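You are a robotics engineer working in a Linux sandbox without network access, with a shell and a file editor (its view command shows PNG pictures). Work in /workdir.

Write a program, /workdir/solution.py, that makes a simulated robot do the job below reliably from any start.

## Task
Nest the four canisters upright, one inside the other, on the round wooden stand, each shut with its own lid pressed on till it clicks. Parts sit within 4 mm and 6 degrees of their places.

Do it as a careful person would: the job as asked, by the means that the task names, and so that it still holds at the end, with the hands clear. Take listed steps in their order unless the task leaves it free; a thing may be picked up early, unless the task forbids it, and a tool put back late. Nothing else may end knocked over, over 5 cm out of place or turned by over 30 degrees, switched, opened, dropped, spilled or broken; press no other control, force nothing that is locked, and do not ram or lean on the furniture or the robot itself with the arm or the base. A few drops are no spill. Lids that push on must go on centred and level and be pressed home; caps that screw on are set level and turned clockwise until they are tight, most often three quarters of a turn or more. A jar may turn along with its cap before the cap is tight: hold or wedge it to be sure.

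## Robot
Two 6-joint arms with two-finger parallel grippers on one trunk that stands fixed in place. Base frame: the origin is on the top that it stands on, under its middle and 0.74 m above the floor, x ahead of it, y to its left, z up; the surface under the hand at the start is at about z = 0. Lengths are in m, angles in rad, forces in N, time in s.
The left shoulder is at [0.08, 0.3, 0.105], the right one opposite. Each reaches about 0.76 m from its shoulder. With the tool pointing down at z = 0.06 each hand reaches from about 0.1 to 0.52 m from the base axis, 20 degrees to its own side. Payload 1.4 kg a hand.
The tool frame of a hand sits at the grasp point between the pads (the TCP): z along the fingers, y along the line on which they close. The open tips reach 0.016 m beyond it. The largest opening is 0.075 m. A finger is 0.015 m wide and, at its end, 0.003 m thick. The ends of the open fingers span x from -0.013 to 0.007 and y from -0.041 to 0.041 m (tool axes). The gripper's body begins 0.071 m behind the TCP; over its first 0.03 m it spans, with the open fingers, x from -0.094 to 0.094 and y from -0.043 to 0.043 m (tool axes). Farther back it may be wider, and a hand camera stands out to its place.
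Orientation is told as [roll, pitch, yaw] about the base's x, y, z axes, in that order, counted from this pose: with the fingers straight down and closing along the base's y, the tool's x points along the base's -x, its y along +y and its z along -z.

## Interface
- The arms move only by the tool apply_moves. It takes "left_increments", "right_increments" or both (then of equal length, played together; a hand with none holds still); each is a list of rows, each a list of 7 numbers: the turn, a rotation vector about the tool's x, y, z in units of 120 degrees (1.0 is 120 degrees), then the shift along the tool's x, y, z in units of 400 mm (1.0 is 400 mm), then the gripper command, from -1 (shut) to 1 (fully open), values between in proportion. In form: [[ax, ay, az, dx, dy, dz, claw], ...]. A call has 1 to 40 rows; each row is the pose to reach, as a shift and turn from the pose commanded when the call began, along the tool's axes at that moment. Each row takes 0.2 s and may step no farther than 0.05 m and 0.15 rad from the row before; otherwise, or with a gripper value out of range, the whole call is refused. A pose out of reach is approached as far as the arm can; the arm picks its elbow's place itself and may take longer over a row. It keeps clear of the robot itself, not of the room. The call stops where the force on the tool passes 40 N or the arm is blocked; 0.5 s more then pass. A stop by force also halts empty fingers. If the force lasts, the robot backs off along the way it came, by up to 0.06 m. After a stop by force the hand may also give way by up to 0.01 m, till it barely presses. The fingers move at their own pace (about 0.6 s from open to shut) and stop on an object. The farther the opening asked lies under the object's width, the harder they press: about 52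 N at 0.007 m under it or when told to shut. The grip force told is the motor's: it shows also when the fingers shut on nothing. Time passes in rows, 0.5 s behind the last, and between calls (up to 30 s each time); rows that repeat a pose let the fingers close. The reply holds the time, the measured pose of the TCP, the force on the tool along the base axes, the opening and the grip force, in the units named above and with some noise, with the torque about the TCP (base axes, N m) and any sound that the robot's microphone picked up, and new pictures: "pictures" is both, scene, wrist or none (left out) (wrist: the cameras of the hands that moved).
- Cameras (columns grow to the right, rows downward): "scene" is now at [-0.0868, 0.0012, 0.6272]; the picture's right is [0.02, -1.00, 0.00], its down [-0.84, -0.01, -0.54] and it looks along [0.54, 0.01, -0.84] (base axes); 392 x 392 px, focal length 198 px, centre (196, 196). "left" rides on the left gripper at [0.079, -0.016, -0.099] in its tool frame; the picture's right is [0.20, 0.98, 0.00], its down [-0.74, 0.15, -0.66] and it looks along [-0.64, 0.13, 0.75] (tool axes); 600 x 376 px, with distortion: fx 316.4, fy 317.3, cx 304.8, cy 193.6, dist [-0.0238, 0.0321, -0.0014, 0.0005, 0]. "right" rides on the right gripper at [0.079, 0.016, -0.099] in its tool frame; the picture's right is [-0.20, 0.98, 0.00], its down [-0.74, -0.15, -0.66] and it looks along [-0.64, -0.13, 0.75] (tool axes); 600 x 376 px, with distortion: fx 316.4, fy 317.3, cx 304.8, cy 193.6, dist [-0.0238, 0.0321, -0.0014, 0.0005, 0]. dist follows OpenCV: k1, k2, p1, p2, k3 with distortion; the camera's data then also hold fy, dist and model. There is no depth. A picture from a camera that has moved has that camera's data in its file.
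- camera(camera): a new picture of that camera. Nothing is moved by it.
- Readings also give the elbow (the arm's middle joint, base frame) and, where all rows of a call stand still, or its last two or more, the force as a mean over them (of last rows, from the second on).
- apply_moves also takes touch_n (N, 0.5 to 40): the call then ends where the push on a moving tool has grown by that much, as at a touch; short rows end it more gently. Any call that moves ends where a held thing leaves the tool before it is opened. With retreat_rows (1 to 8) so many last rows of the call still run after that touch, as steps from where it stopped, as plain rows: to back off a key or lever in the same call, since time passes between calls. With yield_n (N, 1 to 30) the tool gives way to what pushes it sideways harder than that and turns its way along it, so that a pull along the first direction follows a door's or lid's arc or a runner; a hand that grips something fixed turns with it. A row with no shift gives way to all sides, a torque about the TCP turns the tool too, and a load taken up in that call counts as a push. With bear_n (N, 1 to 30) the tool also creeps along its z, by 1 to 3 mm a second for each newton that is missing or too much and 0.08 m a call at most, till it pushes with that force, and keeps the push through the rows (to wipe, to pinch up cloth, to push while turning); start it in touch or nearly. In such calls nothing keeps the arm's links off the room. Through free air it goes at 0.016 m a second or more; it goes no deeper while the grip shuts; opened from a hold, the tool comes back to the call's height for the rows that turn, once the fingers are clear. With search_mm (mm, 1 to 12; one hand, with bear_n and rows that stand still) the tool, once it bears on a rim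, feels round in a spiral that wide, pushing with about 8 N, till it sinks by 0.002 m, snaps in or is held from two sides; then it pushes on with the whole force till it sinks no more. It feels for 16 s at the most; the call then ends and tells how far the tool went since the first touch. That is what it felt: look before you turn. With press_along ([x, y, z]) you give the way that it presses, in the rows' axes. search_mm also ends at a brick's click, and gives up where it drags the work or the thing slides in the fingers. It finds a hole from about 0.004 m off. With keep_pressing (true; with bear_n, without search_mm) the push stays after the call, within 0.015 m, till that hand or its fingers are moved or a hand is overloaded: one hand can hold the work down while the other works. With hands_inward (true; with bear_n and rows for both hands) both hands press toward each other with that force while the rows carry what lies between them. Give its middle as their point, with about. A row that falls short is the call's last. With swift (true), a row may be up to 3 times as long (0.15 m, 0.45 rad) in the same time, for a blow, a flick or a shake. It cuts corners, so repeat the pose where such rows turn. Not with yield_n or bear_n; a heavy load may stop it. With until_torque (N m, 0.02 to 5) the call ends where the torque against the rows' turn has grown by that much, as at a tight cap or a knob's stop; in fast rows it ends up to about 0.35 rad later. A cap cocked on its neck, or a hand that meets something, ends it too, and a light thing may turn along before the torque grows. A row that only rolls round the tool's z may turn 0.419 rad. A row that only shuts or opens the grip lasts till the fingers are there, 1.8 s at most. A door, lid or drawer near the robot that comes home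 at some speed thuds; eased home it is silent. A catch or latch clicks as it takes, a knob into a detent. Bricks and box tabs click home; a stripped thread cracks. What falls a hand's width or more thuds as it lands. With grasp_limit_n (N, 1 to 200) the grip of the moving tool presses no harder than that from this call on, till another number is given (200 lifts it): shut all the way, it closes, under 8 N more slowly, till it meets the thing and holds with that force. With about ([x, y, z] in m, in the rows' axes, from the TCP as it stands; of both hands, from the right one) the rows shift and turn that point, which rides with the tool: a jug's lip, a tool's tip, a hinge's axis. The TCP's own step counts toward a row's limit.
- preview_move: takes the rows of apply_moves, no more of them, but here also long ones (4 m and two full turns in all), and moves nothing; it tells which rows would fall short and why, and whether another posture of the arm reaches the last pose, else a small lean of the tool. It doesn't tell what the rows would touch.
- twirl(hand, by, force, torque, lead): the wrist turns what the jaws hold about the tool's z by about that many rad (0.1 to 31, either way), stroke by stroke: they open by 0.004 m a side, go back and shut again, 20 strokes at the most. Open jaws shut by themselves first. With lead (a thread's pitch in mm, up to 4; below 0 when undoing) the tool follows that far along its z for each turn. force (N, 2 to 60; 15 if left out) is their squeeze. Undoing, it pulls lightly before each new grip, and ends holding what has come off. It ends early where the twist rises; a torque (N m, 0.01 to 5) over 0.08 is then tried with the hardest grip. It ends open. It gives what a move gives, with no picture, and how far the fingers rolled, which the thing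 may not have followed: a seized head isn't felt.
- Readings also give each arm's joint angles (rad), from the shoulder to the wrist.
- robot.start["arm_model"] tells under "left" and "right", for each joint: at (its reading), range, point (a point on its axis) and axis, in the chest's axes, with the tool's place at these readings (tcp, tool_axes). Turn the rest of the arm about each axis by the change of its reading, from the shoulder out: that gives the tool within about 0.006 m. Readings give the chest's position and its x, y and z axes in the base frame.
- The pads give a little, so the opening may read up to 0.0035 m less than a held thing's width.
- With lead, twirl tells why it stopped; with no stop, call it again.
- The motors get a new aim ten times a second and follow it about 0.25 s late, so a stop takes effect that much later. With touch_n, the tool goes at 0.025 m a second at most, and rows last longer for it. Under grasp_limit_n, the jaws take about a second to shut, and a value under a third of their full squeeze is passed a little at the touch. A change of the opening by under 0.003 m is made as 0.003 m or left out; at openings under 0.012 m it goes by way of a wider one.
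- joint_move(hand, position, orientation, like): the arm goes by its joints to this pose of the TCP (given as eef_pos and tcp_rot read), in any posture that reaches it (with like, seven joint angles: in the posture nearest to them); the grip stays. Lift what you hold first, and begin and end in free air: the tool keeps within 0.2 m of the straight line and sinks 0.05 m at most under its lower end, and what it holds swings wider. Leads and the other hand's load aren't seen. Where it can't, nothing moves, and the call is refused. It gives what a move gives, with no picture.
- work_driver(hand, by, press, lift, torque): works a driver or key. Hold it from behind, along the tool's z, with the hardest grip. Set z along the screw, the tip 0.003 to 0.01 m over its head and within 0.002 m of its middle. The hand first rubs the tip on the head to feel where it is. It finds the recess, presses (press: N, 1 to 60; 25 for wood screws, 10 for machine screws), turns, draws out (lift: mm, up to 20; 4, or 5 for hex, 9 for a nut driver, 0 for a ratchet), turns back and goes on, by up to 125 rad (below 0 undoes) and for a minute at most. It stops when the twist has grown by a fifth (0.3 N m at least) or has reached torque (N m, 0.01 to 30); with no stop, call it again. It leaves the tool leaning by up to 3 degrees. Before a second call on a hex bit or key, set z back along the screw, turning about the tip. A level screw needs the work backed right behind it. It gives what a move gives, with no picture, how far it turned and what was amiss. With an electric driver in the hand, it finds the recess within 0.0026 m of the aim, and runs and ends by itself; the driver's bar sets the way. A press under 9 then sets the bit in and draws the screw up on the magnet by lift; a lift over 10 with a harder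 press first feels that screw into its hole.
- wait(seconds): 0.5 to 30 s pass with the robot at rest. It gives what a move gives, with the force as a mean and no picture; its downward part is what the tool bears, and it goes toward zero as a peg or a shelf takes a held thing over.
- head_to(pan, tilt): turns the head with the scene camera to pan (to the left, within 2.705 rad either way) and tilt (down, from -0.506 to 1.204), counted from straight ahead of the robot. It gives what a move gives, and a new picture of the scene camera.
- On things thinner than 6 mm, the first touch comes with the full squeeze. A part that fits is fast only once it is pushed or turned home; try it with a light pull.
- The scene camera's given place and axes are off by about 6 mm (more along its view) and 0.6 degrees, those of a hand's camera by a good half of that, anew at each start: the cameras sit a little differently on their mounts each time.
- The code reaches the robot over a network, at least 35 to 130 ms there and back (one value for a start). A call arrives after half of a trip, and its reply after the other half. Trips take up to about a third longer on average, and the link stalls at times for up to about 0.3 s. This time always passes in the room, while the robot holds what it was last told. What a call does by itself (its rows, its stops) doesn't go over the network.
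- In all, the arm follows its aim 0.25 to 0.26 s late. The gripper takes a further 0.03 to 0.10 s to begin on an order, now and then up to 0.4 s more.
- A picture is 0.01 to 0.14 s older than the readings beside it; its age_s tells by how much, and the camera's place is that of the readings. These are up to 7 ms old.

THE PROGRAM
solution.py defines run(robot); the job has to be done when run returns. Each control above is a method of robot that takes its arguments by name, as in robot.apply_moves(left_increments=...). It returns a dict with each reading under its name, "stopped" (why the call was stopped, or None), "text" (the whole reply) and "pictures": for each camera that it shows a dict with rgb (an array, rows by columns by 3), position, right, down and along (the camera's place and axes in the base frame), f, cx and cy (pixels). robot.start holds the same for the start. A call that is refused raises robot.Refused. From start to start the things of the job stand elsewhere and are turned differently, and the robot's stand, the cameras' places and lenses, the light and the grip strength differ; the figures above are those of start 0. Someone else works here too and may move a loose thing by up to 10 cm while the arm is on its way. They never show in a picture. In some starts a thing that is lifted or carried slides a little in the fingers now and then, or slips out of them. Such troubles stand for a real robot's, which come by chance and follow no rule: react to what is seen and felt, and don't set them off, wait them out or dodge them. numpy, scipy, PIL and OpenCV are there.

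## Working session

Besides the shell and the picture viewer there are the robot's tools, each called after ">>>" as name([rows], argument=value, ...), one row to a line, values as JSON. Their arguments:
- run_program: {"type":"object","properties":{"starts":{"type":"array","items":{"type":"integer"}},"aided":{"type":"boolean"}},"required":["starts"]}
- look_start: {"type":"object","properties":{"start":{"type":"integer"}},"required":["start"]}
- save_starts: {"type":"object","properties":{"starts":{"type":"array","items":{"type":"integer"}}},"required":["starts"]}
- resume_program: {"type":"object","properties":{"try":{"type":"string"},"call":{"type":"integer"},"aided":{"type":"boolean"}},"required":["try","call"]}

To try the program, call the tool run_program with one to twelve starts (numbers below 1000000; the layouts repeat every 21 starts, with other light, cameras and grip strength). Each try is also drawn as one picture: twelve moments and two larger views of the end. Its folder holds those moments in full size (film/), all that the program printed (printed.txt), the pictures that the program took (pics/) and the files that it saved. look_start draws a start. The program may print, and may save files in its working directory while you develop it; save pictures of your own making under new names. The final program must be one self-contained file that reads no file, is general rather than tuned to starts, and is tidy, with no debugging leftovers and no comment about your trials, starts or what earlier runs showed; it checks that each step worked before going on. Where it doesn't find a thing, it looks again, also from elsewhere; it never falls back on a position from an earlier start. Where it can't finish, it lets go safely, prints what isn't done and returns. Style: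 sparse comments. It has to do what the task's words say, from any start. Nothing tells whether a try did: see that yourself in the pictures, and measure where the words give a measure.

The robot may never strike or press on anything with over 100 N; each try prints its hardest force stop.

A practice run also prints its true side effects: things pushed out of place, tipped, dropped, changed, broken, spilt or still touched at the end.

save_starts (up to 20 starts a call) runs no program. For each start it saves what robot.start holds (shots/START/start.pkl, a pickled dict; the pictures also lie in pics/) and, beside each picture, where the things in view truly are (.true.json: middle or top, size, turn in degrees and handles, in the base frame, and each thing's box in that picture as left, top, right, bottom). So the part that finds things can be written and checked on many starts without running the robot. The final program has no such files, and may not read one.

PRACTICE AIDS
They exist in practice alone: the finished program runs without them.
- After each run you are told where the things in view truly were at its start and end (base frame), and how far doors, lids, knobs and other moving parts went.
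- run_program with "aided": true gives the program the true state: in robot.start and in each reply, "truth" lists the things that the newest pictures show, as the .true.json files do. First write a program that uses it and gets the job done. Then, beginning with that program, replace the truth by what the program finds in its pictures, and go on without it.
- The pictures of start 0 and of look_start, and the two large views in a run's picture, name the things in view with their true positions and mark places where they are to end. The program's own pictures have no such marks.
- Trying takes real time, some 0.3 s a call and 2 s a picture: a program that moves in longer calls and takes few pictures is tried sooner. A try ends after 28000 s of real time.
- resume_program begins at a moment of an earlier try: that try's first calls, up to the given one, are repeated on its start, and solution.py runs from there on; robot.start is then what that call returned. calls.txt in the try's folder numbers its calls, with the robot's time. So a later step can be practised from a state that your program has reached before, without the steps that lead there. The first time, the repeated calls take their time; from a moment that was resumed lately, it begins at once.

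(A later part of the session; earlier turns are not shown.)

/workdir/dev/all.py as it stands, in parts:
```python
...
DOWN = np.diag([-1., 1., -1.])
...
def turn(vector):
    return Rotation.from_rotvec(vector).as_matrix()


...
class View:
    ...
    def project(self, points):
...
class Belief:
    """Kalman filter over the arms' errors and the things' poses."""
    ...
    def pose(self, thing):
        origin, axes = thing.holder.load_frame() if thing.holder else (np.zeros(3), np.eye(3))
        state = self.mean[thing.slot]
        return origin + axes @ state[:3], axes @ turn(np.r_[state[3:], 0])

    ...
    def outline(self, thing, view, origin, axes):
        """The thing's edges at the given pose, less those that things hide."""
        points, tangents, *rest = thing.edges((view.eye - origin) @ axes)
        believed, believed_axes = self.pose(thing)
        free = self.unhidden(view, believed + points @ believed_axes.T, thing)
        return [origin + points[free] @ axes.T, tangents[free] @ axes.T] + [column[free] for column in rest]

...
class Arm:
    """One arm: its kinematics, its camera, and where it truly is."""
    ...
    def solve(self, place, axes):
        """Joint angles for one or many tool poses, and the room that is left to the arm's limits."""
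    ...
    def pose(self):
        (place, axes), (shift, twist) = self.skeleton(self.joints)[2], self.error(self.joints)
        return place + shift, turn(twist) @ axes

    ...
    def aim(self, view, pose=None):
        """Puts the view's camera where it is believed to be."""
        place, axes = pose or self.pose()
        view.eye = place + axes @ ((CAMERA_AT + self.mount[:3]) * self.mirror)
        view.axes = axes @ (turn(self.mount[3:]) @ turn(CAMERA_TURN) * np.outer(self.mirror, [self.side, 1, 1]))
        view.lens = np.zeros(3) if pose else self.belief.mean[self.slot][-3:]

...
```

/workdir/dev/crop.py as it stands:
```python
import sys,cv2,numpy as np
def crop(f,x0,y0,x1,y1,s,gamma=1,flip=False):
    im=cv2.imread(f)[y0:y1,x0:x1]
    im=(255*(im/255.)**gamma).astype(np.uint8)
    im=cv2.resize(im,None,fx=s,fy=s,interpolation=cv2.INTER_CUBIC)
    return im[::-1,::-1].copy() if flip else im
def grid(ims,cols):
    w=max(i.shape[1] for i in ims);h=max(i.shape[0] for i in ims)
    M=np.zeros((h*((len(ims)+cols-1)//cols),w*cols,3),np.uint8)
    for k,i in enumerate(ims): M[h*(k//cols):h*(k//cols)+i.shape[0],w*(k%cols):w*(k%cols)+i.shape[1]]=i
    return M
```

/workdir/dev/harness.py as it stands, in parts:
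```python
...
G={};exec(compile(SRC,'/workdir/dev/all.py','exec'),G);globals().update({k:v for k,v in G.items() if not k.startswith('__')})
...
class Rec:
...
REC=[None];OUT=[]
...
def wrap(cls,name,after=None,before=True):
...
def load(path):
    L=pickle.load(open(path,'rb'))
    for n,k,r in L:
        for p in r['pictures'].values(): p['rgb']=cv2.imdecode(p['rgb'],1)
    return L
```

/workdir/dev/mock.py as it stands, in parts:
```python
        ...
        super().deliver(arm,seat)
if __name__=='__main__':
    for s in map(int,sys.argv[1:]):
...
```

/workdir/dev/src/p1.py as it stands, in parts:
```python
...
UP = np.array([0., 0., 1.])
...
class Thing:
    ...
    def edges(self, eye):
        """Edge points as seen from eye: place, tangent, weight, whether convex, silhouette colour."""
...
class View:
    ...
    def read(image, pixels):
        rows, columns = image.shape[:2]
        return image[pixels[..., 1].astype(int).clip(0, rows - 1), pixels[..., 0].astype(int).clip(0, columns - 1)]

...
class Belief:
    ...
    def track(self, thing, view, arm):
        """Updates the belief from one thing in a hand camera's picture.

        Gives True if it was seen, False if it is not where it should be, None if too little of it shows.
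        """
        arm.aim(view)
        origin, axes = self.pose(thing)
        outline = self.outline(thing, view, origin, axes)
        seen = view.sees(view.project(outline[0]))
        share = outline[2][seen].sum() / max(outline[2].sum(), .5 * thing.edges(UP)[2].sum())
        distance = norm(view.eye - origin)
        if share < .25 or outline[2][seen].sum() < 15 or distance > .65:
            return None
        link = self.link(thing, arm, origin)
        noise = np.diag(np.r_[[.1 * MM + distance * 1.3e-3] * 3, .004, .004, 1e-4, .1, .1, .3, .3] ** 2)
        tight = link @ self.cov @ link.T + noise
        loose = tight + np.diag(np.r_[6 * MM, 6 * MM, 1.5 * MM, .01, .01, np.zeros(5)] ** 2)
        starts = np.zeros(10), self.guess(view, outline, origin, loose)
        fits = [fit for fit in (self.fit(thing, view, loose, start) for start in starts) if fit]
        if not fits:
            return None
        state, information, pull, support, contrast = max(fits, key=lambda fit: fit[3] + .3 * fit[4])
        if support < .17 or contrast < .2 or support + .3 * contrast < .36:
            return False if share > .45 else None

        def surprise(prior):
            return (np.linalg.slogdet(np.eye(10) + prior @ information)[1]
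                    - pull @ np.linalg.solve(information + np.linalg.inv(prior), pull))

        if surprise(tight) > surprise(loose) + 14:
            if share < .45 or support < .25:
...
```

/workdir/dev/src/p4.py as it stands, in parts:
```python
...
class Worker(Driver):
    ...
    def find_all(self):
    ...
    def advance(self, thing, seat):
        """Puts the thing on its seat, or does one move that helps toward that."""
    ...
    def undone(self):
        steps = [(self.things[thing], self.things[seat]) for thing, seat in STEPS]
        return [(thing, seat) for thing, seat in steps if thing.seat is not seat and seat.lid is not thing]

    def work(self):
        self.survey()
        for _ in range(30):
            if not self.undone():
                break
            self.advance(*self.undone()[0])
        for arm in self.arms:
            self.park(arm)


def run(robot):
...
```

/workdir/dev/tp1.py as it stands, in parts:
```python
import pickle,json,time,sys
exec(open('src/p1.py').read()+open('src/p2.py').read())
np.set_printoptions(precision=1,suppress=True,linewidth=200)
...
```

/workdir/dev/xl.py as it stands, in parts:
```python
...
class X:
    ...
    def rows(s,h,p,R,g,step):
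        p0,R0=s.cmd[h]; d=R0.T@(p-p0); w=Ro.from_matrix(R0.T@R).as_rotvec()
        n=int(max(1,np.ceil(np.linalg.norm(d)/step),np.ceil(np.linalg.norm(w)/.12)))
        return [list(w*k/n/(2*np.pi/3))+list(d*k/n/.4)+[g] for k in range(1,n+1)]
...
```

```bash
cd /workdir/dev && cat > replay.py <<'EOF'
"""Replays a logged run and draws the fitted outlines: replay.py RUN call [call ...]"""
from harness import *
import harness
from crop import grid
class End(BaseException): pass
class Play:
    class Refused(Exception): pass
    def __init__(s,L): s.L=L;s.i=0;s.start=L[0][2]
    def __getattr__(s,n):
        def f(**k):
            s.i+=1
            if s.i>=len(s.L) or s.L[s.i][0]!=n or s.i>STOP[0]: raise End(f'log ends or differs at {s.i}')
            return s.L[s.i][2]
        return f
STOP=[10**9]
def draw(w,view,k=1):
    im=view.picture['rgb'][:,:,::-1].copy();im=cv2.resize(im,None,fx=k,fy=k,interpolation=cv2.INTER_CUBIC)
    e=cv2.Canny(cv2.resize(view.blind*255,None,fx=k,fy=k,interpolation=cv2.INTER_NEAREST),50,100)>0;im[e]=(255,0,0)
    for t in w.belief.present:
        if t.found:
            o=w.belief.outline(t,view,*w.belief.pose(t))
            for u,wt in zip(view.project(o[0]),o[2]):
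                cv2.circle(im,(int(u[0]*k),int(u[1]*k)),1,(0,0,255) if wt>0 else (0,255,0),-1)
    return im
if __name__=='__main__':
    L=load(f'/workdir/runs/{sys.argv[1]}/log.pkl');want=list(map(int,sys.argv[2:]));ims=[];STOP[0]=max(want)
    idx={id(r):i for i,(n,k,r) in enumerate(L)}
    def after(w,o,arm,view,*a):
        i=idx[id(w.reply)]
        if i in want:
            arm.aim(view);im=draw(w,view);cv2.putText(im,str(i),(5,20),0,.6,(0,255,255),2);ims.append(im)
    wrap(Worker,'observe',after,False);REC[0]=r=Rec(Play(L))
    try: G['run'](r)
    except (End,Trouble) as e: print(e)
    cv2.imwrite('/workdir/dev/m0.png',grid(ims,2))
EOF
python3 replay.py 009_start7 47 50 55 65
```

```text
the tiny lid is not where it was/workdir/dev/all.py:165: RuntimeWarning: divide by zero encountered in scalar divide
  angle = np.arctan2(eye[1], eye[0]) + sign * np.arccos(min(self.radius / norm(eye[:2]), 1))
```

View /workdir/dev/m0.png

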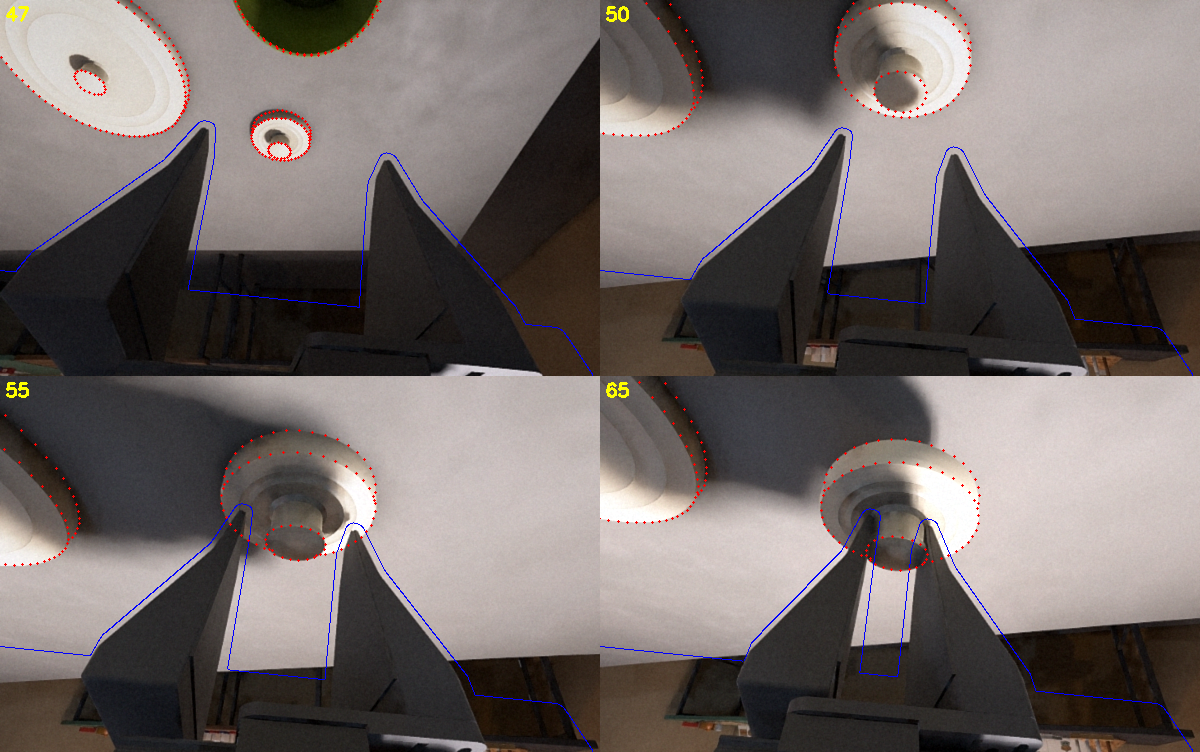

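```bash
cd /workdir/dev && python3 - <<'EOF'
s=open('src/p1.py').read()
s=s.replace("if support < .17 or contrast < .2 or support + .3 * contrast < .36:","if support + .15 * max(contrast, 0) < .33 or (contrast < .15 and not thing.confirmed):")
s=s.replace("thing.edges(UP)","thing.edges(np.ones(3))")
open('src/p1.py','w').write(s)
s=open('src/p4.py').read()
s=s.replace("""            self.advance(*self.undone()[0])
""","""            try:
                self.advance(*self.undone()[0])
            except Trouble:
                self.find_all()
""")
open('src/p4.py','w').write(s)
EOF
cat > /workdir/dev/n.sh <<'EOF'
#!/bin/bash
grep -v '^ *File\|^ *[~^]' /workdir/runs/$1/notes.txt | cut -c1-170 | awk -v a=${2:-0} -v b=${3:-99999} '$1+0>=a && $1+0<=b'
EOF
chmod +x n.sh
```

```text
(no output)
```

>>> run_program(starts=[7], aided=true)

```text
start 7: the program ran to its end; ended at 336 s after 167 calls; force stops 0; side effects: nest tea lid on the floor; picture: runs/010_start7/film.png
truly, at the start (base frame, m): wooden stand middle [0.425, -0.25, 0.011], turned 90.0 degrees; flour canister middle [0.218, -0.404, 0.062], turned 102.0 degrees; sugar canister middle [0.242, -0.145, 0.048], turned 88.0 degrees; coffee canister middle [0.364, 0.207, 0.035], turned 118.0 degrees; tea canister middle [0.305, -0.649, 0.021], turned -40.0 degrees; large canister lid middle [0.449, -0.003, 0.014], turned -5.0 degrees; medium canister lid middle [0.541, -0.441, 0.014], turned 9.0 degrees; small canister lid middle [0.582, -0.613, 0.014], turned 137.0 degrees; tiny canister lid middle [0.545, 0.163, 0.014], turned -14.0 degrees
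truly, at the end (base frame, m): wooden stand middle [0.425, -0.25, 0.011], turned 90.0 degrees; flour canister middle [0.218, -0.404, 0.062], turned 102.0 degrees; sugar canister middle [0.242, -0.145, 0.048], turned 88.0 degrees; coffee canister middle [0.364, 0.207, 0.035], turned 118.0 degrees; tea canister middle [0.305, -0.649, 0.021], turned -40.0 degrees; large canister lid middle [0.449, -0.003, 0.014], turned -5.0 degrees; medium canister lid middle [0.541, -0.441, 0.014], turned 9.0 degrees; small canister lid middle [0.582, -0.613, 0.014], turned 137.0 degrees
 69    TROUBLE in pick the tiny lid is not where it was
 80    ! None thud
167 Traceback (most recent call last):
  File "/workdir/dev/all.py", line 1336, in work
    self.advance(*self.undone()[0])
    ~~~~~~~~~~~~^^^^^^^^^^^^^^^^^^^
  File "/workdir/dev/harness.py", line 41, in g
    try: o=f(self,*a,**k)
           ~^^^^^^^^^^^^^
  File "/workdir/dev/all.py", line 1319, in advance
    moved = self.relocate(thing)
  File "/workdir/dev/harness.py", line 41, in g
    try: o=f(self,*a,**k)
           ~^^^^^^^^^^^^^
  File "/workdir/dev/all.py", line 1294, in relocate
    if any(self.carry(arm, thing, self.planner.spots(thing, self.main, arm, self.table, shunned)) for arm in arms):
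       ~~~^^^^^^^^^^^^^^^^^^^^^^^^^^^^^^^^^^^^^^^^^^^^^^^^^^^^^^^^^^^^^^^^^^^^^^^^^^^^^^^^^^^^^^^^^^^^^^^^^^^^^^^^
  File "/workdir/dev/all.py", line 1294, in <genexpr>
    if any(self.carry(arm, thing, self.planner.spots(thing, self.main, arm, self.table, shunned)) for arm in arms):
           ~~~~~~~~~~^^^^^^^^^^^^^^^^^^^^^^^^^^^^^^^^^^^^^^^^^^^^^^^^^^^^^^^^^^^^^^^^^^^^^^^^^^^^
  File "/workdir/dev/all.py", line 1274, in carry
    self.pick(arm, *plan[:2])
    ~~~~~~~~~^^^^^^^^^^^^^^^^
  File "/workdir/dev/harness.py", line 41, in g
    try: o=f(self,*a,**k)
           ~^^^^^^^^^^^^^
  File "/workdir/dev/all.py", line 1179, in pick
    self.look(arm, thing)
    ~~~~~~~~~^^^^^^^^^^^^
  File "/workdir/dev/all.py", line 1077, in look
    raise Trouble(f'the {thing.name} is not where it was')
Trouble: the tiny lid is not where it was

During handling of the above exception, another exception occurred:

Traceback (most recent call last):
  File "/workdir/dev/harness.py", line 79, in main
    try: (job or G['run'])(r)
         ~~~~~~~~~~~~~~~~~^^^
  File "/workdir/dev/all.py", line 1344, in run
    Worker(robot).work()
    ~~~~~~~~~~~~~~~~~~^^
  File "/workdir/dev/all.py", line 1338, in work
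    self.find_all()
    ~~~~~~~~~~~~~^^
  File "/workdir/dev/all.py", line 1133, in find_all
    raise Trouble('cannot find the ' + ', '.join(t.name for t in self.belief.present if not t.confirmed))
Trouble: cannot find the tiny lid

167 calls 168 pics 73 real 306 cpu 37
```

```bash
cd /workdir/dev && ./n.sh 010_start7 40 80; python3 replay.py 010_start7 59 69 | tail -1
```

```text
 45     see 
 45     see 
 45     see cof+55/79/11.5 lar+43/74/9.8
 45     see cof+63/75/8.4 lar+55/90/1.2 sta+59/59/2.8
 45     see cof+69/83/3.1 sug+75/59/1.6 lar+61/90/1.2 sta+64/82/2.4
 45     see lar+64/95/2.5 sug+65/64/1.5 sta+64/65/1.5
 45     see lar+56/89/2.8
 45     see tin-23/0/3.1
 45     see tin-24/0/7.1
 45 lose tiny lid
 45 search [9]
 45     found [('tin', 8)]
 47     see cof?65/85/5.3 tin+63/91/3.7 lar+56/90/2.6
 47 advance tiny lid tea
 47 relocate tiny lid
 47 park right
 47 pick left tiny lid p0.33 y-0 -0.273
 50     see tin+51/70/3.5
 59     see tin+44/30/1.0
 69     see tin-24/32/1.5
 69 lose tiny lid
 69    TROUBLE in pick the tiny lid is not where it was
 69 park left
 70 park right
 72 search [2]
 72     found [('tin', 536)]
 72 inspect tiny lid
 72 park right
 74     see tin-17/45/37.2
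 74 lose tiny lid
 74 park left
 75 park right
 77 search [2]
 77     found [('tin', 160)]
 77 inspect tiny lid
 77 park right
 79     see tin-9/31/19.9
 79 lose tiny lid
 79 park right
 79 sweep left
 80    ! None thud
log ends or differs at 70
```

View /workdir/dev/m0.png

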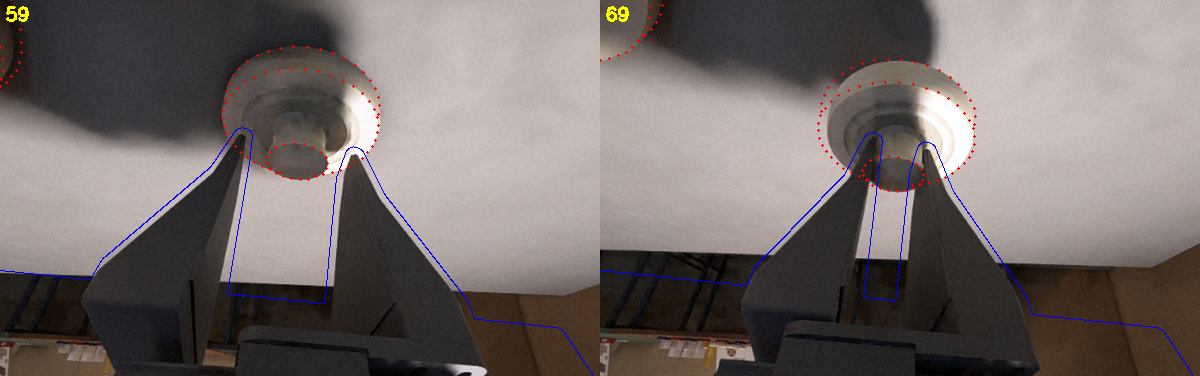

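```bash
cd /workdir/dev && cat > lg.py <<'EOF'
import pickle,sys,numpy as np
np.set_printoptions(precision=1,suppress=True,linewidth=200)
L=pickle.load(open(f'/workdir/runs/{sys.argv[1]}/log.pkl','rb'));h=sys.argv[2];names=sys.argv[5:]
for i in range(int(sys.argv[3]),min(len(L),int(sys.argv[4])+1)):
    n,k,r=L[i];rows=k.get(h+'_increments')
    print(i,n[:5],len(rows) if rows else '',np.array(rows[-1][3:6])*400 if rows else '',np.array(r[h+'_eef_pos'])*1e3,np.degrees(r[h+'_tcp_rot']),'w%.1f'%(r[h+'_gripper_width']*1e3),r[h+'_contact_force'],r['time_s'],r.get('stopped') or '',r.get('heard') or '',*[(t['name'][:4],t['centre'],t['tilt']) for t in r.get('truth',[]) if t['name'].split()[0] in names])
EOF
python3 lg.py 010_start7 left 48 70 tiny; python3 lg.py 009_start7 left 54 65 tiny
```

```text
48 apply 1 [0. 0. 0.] [388.1 208.2 196.3] [  0.3 -14.  -15. ] w45.0 [1.7, 0.6, 0.5] 119.1   ('tiny', [0.545, 0.163, 0.014], 0)
49 apply 12 [-125.3   -3.   166.8] [544.6 163.9  74.9] [  0.3 -19.8 -15. ] w45.0 [-0.4, 0.8, 0.0] 122.1   ('tiny', [0.545, 0.163, 0.014], 0)
50 apply 1 [0. 0. 0.] [544.6 163.9  74.8] [  0.3 -19.7 -15.1] w45.0 [-1.5, 0.5, 0.7] 122.8   ('tiny', [0.545, 0.163, 0.014], 0)
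51 apply 1 [ 2.9 -3.3  4.4] [543.7 163.   69.4] [  0.3 -19.1 -15. ] w45.0 [5.6, -1.4, 1.5] 123.8   ('tiny', [0.545, 0.163, 0.014], 0)
52 apply 5 [10.5 -2.2 29.1] [540.8 161.2  29.4] [  0.2 -18.3 -15.1] w45.0 [3.0, -0.4, 0.7] 125.4   ('tiny', [0.545, 0.163, 0.014], 0)
53 apply 1 [-6.8  0.3 -6.5] [542.5 160.1  31.6] [  0.1 -18.9 -14.6] w45.0 [4.1, -1.1, -0.3] 126.1   ('tiny', [0.545, 0.163, 0.014], 0)
54 apply 1 [-0.2  4.1 -2.9] [543.5 161.6  36.7] [  0.1 -19.2 -14.5] w45.0 [-2.0, 0.1, -2.1] 126.9   ('tiny', [0.545, 0.163, 0.014], 0)
55 apply 1 [ 7.5 -1.7 11.5] [543.3 160.   34.1] [  0.2 -19.2 -15. ] w45.0 [5.7, -1.7, 1.4] 127.7   ('tiny', [0.545, 0.163, 0.014], 0)
56 apply 1 [-0.1  2.  -3.7] [542.4 162.2  33.5] [  0.3 -18.9 -14.7] w45.0 [0.4, 0.0, -1.2] 128.4   ('tiny', [0.545, 0.163, 0.014], 0)
57 apply 1 [-2.2 -3.3 -1.9] [541.6 162.2  33.9] [  0.3 -18.7 -14.8] w45.0 [-6.7, 3.6, -1.9] 129.2   ('tiny', [0.545, 0.163, 0.014], 0)
58 apply 1 [-2.5 -0.8 -0. ] [544.1 160.8  36.1] [  0.4 -19.4 -15. ] w45.0 [5.5, -1.9, 1.2] 130.0   ('tiny', [0.545, 0.163, 0.014], 0)
59 apply 1 [0. 0. 0.] [544.1 160.4  35.9] [  0.3 -19.5 -15.1] w45.0 [2.3, 0.5, 0.3] 130.7   ('tiny', [0.545, 0.163, 0.014], 0)
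60 apply 1 [5.2 0.3 6.5] [543.5 161.5  29.5] [  0.3 -19.4 -15. ] w45.0 [0.5, 0.1, 1.9] 131.6   ('tiny', [0.545, 0.163, 0.014], 0)
61 apply 1 [ 1.  -1.   0.8] [541.3 161.   30.5] [  0.3 -18.8 -15.1] w45.0 [-2.3, 1.1, -0.3] 132.4   ('tiny', [0.545, 0.163, 0.014], 0)
62 apply 1 [-1.2  0.1 -1.3] [541.  160.6  30.5] [  0.2 -18.8 -14.6] w45.0 [-3.2, 1.5, -0.9] 133.1   ('tiny', [0.545, 0.163, 0.014], 0)
63 apply 1 [-0.8  3.   0.6] [542.9 161.4  29.4] [  0.2 -19.2 -14.5] w45.0 [0.6, -0.6, 0.2] 133.9   ('tiny', [0.545, 0.163, 0.014], 0)
64 apply 1 [-0.6 -1.9 -2.8] [542.4 161.5  30.7] [  0.3 -19.2 -15. ] w45.0 [6.9, -2.1, 1.4] 134.8   ('tiny', [0.545, 0.163, 0.014], 0)
65 apply 1 [ 1.6 -0.5  2.8] [542.3 160.3  30. ] [  0.3 -19.2 -15. ] w45.0 [2.9, 0.0, 1.7] 135.5   ('tiny', [0.545, 0.163, 0.014], 0)
66 apply 1 [ 0.3  2.7 -0.3] [542.7 161.2  33. ] [  0.3 -19.  -14.8] w45.0 [5.4, -1.7, 1.1] 136.3   ('tiny', [0.545, 0.163, 0.014], 0)
67 apply 1 [0. 0. 0.] [542.6 161.9  31. ] [  0.3 -18.9 -14.8] w20.3 [-0.1, -0.4, 0.4] 137.3   ('tiny', [0.545, 0.162, 0.014], 0)
68 apply 6 [-13.7   0.6 -37.8] [542.1 163.   72.3] [  0.3 -19.  -14.6] w20.3 [-4.9, 1.9, -1.8] 139.0   ('tiny', [0.544, 0.162, 0.056], 0)
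69 apply 1 [0. 0. 0.] [542.  162.5  72.4] [  0.3 -19.  -14.7] w20.3 [-4.2, 1.9, -1.3] 139.8   ('tiny', [0.544, 0.162, 0.056], 0)
70 apply 33 [ 488.7  214.4 -316.6] [ 50.4 513.2 212. ] [  1.6 -17.1  94.9] w20.3 [-0.4, -0.5, -0.8] 147.1   ('tiny', [0.052, 0.515, 0.192], 2)
54 apply 1 [ 5.4 -0.4 -0.4] [542.3 164.2  35.9] [  0.6 -19.2 -34.7] w45.0 [7.9, -1.8, 0.5] 126.2   ('tiny', [0.545, 0.163, 0.014], 0)
55 apply 1 [0. 0. 0.] [542.3 164.5  35.6] [  0.5 -19.1 -34.7] w45.0 [6.2, -1.2, 0.0] 127.0   ('tiny', [0.545, 0.163, 0.014], 0)
56 apply 1 [-0.7 -1.4  5.4] [542.7 163.5  31.5] [  0.8 -19.7 -34.9] w45.0 [6.7, -2.0, 1.0] 127.9   ('tiny', [0.545, 0.163, 0.014], 0)
57 apply 1 [3.1 1.4 4.5] [542.6 164.4  33. ] [  0.7 -19.5 -34.8] w45.0 [-5.2, 0.8, -1.0] 128.7   ('tiny', [0.545, 0.163, 0.014], 0)
58 apply 1 [-0.5 -1.9  1.6] [543.2 163.5  34.2] [  0.6 -19.6 -35. ] w45.0 [-1.4, 0.6, 1.1] 129.4   ('tiny', [0.545, 0.163, 0.014], 0)
59 apply 1 [ 3.3 -0.4  5.3] [543.6 162.6  30.4] [  0.6 -19.5 -35. ] w45.0 [-5.8, 0.8, 0.6] 130.2   ('tiny', [0.545, 0.163, 0.014], 0)
60 apply 1 [-3.9  2.9 -8.8] [543.  164.6  31.1] [  0.5 -19.2 -34.8] w45.0 [-2.0, 0.7, -1.3] 131.0   ('tiny', [0.545, 0.163, 0.014], 0)
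61 apply 1 [-0.3 -1.9  0.2] [543.5 163.6  30.9] [  0.5 -19.5 -34.8] w45.0 [8.5, -2.5, 1.2] 131.7   ('tiny', [0.545, 0.163, 0.014], 0)
62 apply 1 [ 1.5 -0.5 -1.1] [542.6 163.5  30.2] [  0.6 -19.4 -34.9] w45.0 [7.3, -2.2, 0.8] 132.5   ('tiny', [0.545, 0.163, 0.014], 0)
63 apply 1 [0. 0. 0.] [542.4 163.2  30. ] [  0.7 -19.3 -35. ] w22.1 [1.7, -0.7, 0.3] 133.5   ('tiny', [0.545, 0.163, 0.014], 0)
64 apply 6 [-11.3   0.9 -32.3] [540.8 163.4  70.7] [  0.7 -19.2 -35. ] w22.1 [-5.2, 2.2, -2.5] 135.2   ('tiny', [0.544, 0.164, 0.055], 0)
65 apply 1 [0. 0. 0.] [540.7 163.8  70.6] [  0.6 -19.2 -34.9] w22.1 [-3.3, 0.8, -0.6] 136.0   ('tiny', [0.544, 0.164, 0.056], 0)
```

```bash
cd /workdir/dev && python3 - <<'EOF'
from harness import *
from crop import grid
ims=[]
for run,ii in (('009_start7',(55,65)),('010_start7',(59,69))):
    L=load(f'/workdir/runs/{run}/log.pkl')
    for i in ii:
        ims.append(cv2.resize(L[i][2]['pictures']['left']['rgb'][30:210,200:400,::-1],None,fx=3,fy=3,interpolation=cv2.INTER_CUBIC))
cv2.imwrite('m0.png',grid(ims,2))
EOF
```

```text
(no output)
```

View /workdir/dev/m0.png

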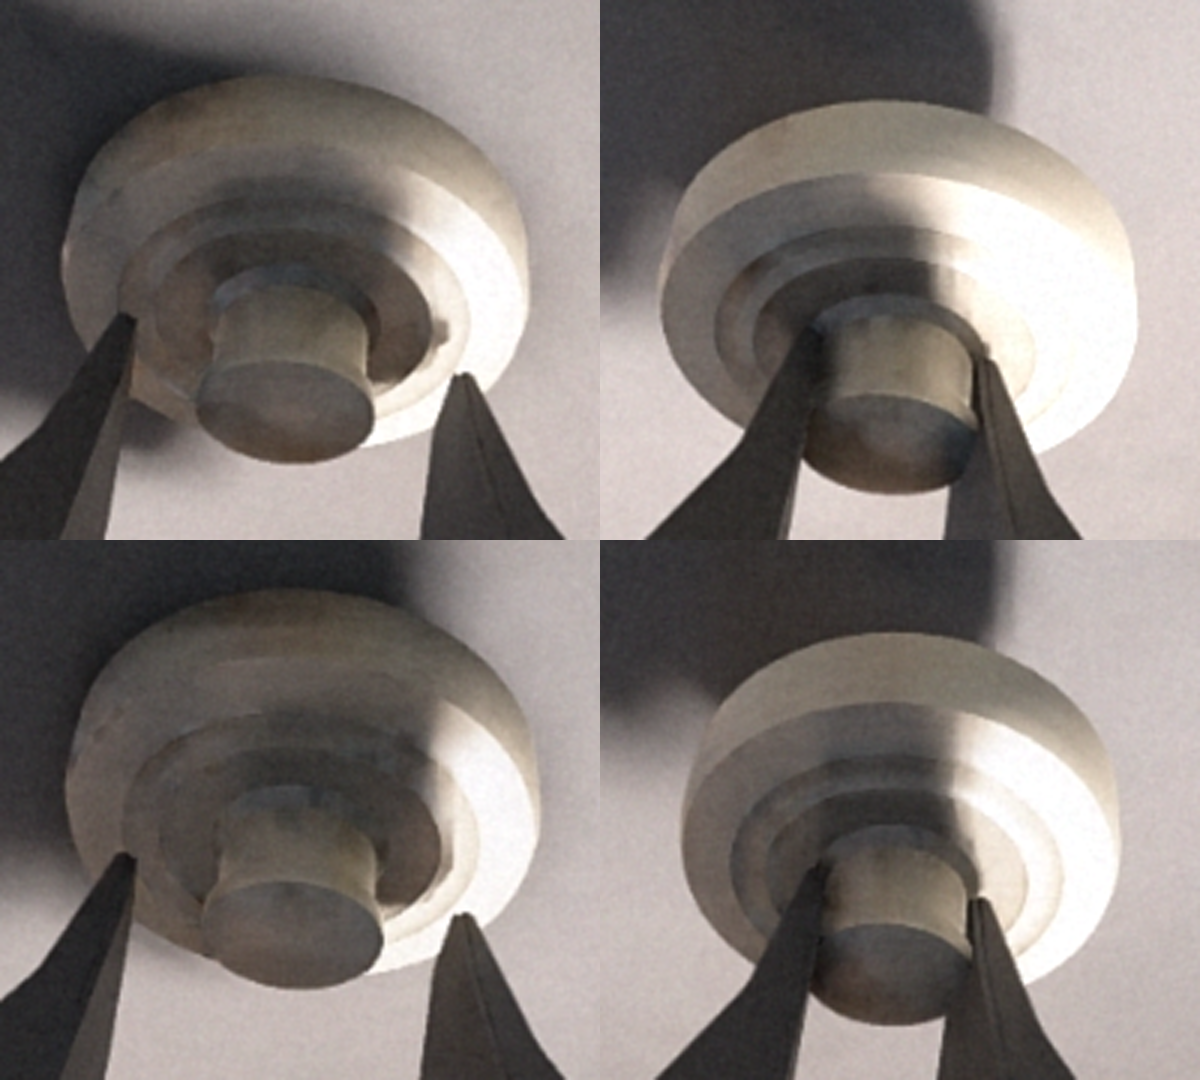

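```bash
cd /workdir/dev && cat > jl.py <<'EOF'
from harness import *
def track(run,h):
    L=pickle.load(open(f'/workdir/runs/{run}/log.pkl','rb'));a=Arm(h,Belief());out=[];cmd=None
    for i,(n,k,r) in enumerate(L):
        a.read(r)
        if n=='joint_move' and k['hand']==h: cmd=(np.array(k['position']),Rotation.from_euler('xyz',k['orientation']).as_matrix()@DOWN)
        rows=k.get(h+'_increments');path=None
        if rows and cmd:
            R=np.array(rows);P=cmd[0]+R[:,3:6]*.4@cmd[1].T;A=cmd[1]@turn(R[:,:3]*2*np.pi/3);cmd=(P[-1],A[-1]);path=a.solve(P,A)[0]
        if cmd: out.append((i,r['time_s'],a.solve(*cmd)[0],a.joints.copy(),path))
    return out
if __name__=='__main__':
    o=track(sys.argv[1],sys.argv[2]);q0=None
    for (i,t,c,q,p),(_,t0,c0,q0,_) in zip(o[1:],o):
        if int(sys.argv[3])<=i<=int(sys.argv[4]): print(i,'%.1f'%(t-t0),0 if p is None else len(p),'dc',(c-c0)*1e3,'dq',(q-q0)*1e3,'lag',(c-q)*1e3)
EOF
python3 jl.py 010_start7 left 49 69;python3 jl.py 009_start7 left 49 65
```

```text
49 3.0 12 dc [  -1.6  585.  -362.8 -304.7   -2.2   -0.5] dq [   0.7  568.  -369.6 -299.3    1.5    0.3] lag [ 0.6  8.2  5.  -3.6 -1.  -0.5]
50 0.7 1 dc [0. 0. 0. 0. 0. 0.] dq [-0.   3.1 -5.3  4.3 -0.4 -1. ] lag [ 0.6  5.2 10.3 -7.9 -0.7  0.5]
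51 1.0 1 dc [7.  8.3 3.7 0.4 3.7 9. ] dq [ 2.2  9.3  3.4 -1.6  0.9  3.1] lag [ 5.4  4.2 10.7 -5.9  2.1  6.4]
52 1.6 5 dc [   4.1  -17.5  154.7 -143.6    1.4    6.2] dq [   4.4   -1.1  158.8 -143.7   -1.2    3.3] lag [  5.1 -12.2   6.5  -5.8   4.7   9.3]
53 0.7 1 dc [ -0.3  -8.2 -15.2   0.1   2.5   2.9] dq [ 1.1 -4.2  0.3 -7.   2.2  8.6] lag [  3.7 -16.2  -8.9   1.4   5.    3.7]
54 0.8 1 dc [ -7.1  -4.   -4.4   9.3   0.4 -10.3] dq [ -3.4  -4.5 -11.6  11.   -0.3  -1.4] lag [  0.  -15.7  -1.8  -0.4   5.7  -5.3]
55 0.8 1 dc [ 4.  20.2 13.4 -7.   0.7 -4.3] dq [ 3.3  1.8  7.2 -9.  -0.9 -5.3] lag [ 0.7  2.7  4.5  1.6  7.3 -4.2]
56 0.7 1 dc [-4.  -8.  -0.   7.   1.6  6.3] dq [-3.  -1.3  3.9  2.5  2.9  2.9] lag [-0.3 -4.   0.6  6.1  6.  -0.8]
57 0.8 1 dc [ 4.   0.  -9.   2.6 -8.3 -2. ] dq [ 0.4  0.9 -3.8  6.8 -0.6 -1.5] lag [ 3.3 -4.9 -4.6  1.9 -1.7 -1.3]
58 0.8 1 dc [ 1.3 -0.9 -0.1 -9.6 -0.7 -0.3] dq [ 2.  -2.1 -3.  -7.8  1.6 -2. ] lag [ 2.6 -3.7 -1.7  0.1 -4.   0.4]
59 0.7 1 dc [0. 0. 0. 0. 0. 0.] dq [ 0.1 -0.7  2.2 -2.6 -2.6 -1.8] lag [ 2.5 -3.  -3.9  2.6 -1.4  2.3]
60 0.9 1 dc [  0.2   0.2  29.6 -19.6   3.5   4.3] dq [ -1.8  -0.6  26.2 -23.6   0.    0.2] lag [ 4.5 -2.2 -0.5  6.7  2.1  6.4]
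61 0.8 1 dc [ 2.   7.  -9.  10.2  1.1  4.1] dq [ 2.1  1.9 -8.8 16.9 -0.1  0.2] lag [ 4.4  2.9 -0.7 -0.1  3.4 10.3]
62 0.7 1 dc [ -0.1  -8.    9.  -10.2   1.3   3.9] dq [ 0.8 -0.9  1.5 -0.6  2.2  9.3] lag [ 3.4 -4.2  6.8 -9.7  2.5  4.9]
63 0.8 1 dc [ -6.4  -0.2   2.3  -6.2  -4.4 -11.3] dq [ -2.5  -0.1   5.5 -12.4   0.   -0.6] lag [-0.4 -4.4  3.5 -3.4 -1.9 -5.8]
64 0.9 1 dc [  4.   -0.2 -11.3  13.2  -0.9  -4.8] dq [ 0.2 -3.1  0.3  2.7 -1.9 -8.3] lag [ 3.4 -1.4 -8.1  7.1 -1.  -2.3]
65 0.7 1 dc [ 1.4  8.4 -3.6  3.6  2.9  6.8] dq [ 2.4  1.5  0.2 -1.6  0.8  2.3] lag [  2.4   5.5 -11.8  12.2   1.2   2.2]
66 0.8 1 dc [-5.4  1.5 -3.8  5.2  0.2  1.2] dq [ -1.9   5.1 -21.4  20.4   0.6   2. ] lag [-1.1  1.9  5.8 -3.   0.8  1.4]
67 1.0 1 dc [0. 0. 0. 0. 0. 0.] dq [-1.3  0.2  7.5 -6.7 -0.5 -1.2] lag [ 0.2  1.7 -1.6  3.7  1.2  2.7]
68 1.7 6 dc [  -0.9   10.7 -178.5  165.8   -0.3   -1. ] dq [  -1.8    1.2 -165.9  162.7    0.4    1.1] lag [  1.1  11.2 -14.2   6.8   0.5   0.6]
69 0.8 1 dc [0. 0. 0. 0. 0. 0.] dq [ 1.   0.3 -1.   0.7  0.   0. ] lag [  0.1  10.8 -13.2   6.1   0.5   0.6]
49 3.0 12 dc [ -23.5  565.5 -345.2 -315.9 -115.5 -347. ] dq [ -15.4  552.1 -354.1 -304.9 -105.5 -338.1] lag [-3.8  4.2  9.4 -8.  -7.1 -9.3]
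50 0.8 1 dc [0. 0. 0. 0. 0. 0.] dq [0. 0. 0. 0. 0. 0.] lag [-3.8  4.2  9.4 -8.  -7.1 -9.3]
51 1.1 1 dc [ -2.3   3.2  14.5  -6.2 -11.   -6.1] dq [ -1.4   7.4  12.3  -9.9 -14.1 -10.8] lag [-4.7  0.1 11.6 -4.3 -3.9 -4.6]
52 1.6 5 dc [  -0.6  -17.6  158.7 -142.6    8.2   10.7] dq [  -2.7   -3.6  159.2 -138.1    1.7    4.1] lag [ -2.6 -13.9  11.1  -8.8   2.6   2. ]
53 0.8 1 dc [  6.7  -9.9 -16.1  -4.5   1.6   1. ] dq [  4.1  -6.6  -1.2 -13.1   2.6  -0.5] lag [ -0.  -17.3  -3.8  -0.2   1.6   3.5]
54 0.7 1 dc [-4.  -3.3  9.  12.3 -3.6  1.5] dq [-1.6 -6.9  7.2  4.1 -0.2  3.7] lag [ -2.5 -13.7  -2.    8.1  -1.8   1.3]
55 0.8 1 dc [0. 0. 0. 0. 0. 0.] dq [-1.1  1.7 -2.   2.  -1.9 -1.2] lag [ -1.4 -15.4   0.    6.    0.1   2.5]
56 0.9 1 dc [  4.5  -1.4  23.2 -31.3  -0.   -4.6] dq [  2.1  -9.5  34.7 -36.2   1.3   0.4] lag [  1.   -7.3 -11.4  11.   -1.2  -2.4]
57 0.8 1 dc [ -4.   19.4 -15.9  14.5  -1.3  -1.4] dq [ -1.8   3.3 -12.5  13.6  -0.6  -0.3] lag [ -1.1   8.8 -14.8  11.8  -1.9  -3.5]
58 0.7 1 dc [ 4.   4.8 -3.4  0.9 -0.7 -1.1] dq [ 0.5  2.6 -9.2  5.7 -3.7 -3.2] lag [ 2.4 11.  -9.   7.   1.  -1.4]
59 0.8 1 dc [  0.4   2.2  19.3 -15.3   2.9   4.5] dq [  2.    5.    6.2 -10.8   1.9   1.8] lag [0.8 8.2 4.1 2.5 2.1 1.3]
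60 0.8 1 dc [ -4.4 -15.   -9.    7.    1.    0.3] dq [-3.5  1.9 -7.1 11.6 -0.1 -1.2] lag [-0.1 -8.7  2.2 -2.1  3.2  2.7]
61 0.7 1 dc [ 4.  -4.7  9.  -7.   1.2  1.5] dq [ 1.1 -2.1  5.2 -8.1 -0.9  2.6] lag [  2.8 -11.3   5.9  -1.    5.3   1.6]
62 0.8 1 dc [ 0.8 -2.6  1.4  7.   2.1 -3.7] dq [ 1.2 -2.2  6.4 -2.5  1.3 -1. ] lag [  2.3 -11.7   1.    8.5   6.1  -1.2]
63 1.0 1 dc [0. 0. 0. 0. 0. 0.] dq [ 1.4 -0.1  0.9 -0.4  2.  -0.6] lag [  0.9 -11.6   0.1   8.9   4.   -0.6]
64 1.7 6 dc [  -0.7   21.  -174.6  163.6   -0.2   -0.6] dq [   0.7   -0.5 -161.   163.3    0.9    0.5] lag [ -0.5   9.9 -13.5   9.2   3.   -1.6]
65 0.8 1 dc [0. 0. 0. 0. 0. 0.] dq [-1.  -0.9  2.  -0.9 -0.6  0.9] lag [  0.5  10.8 -15.5  10.1   3.6  -2.5]
```

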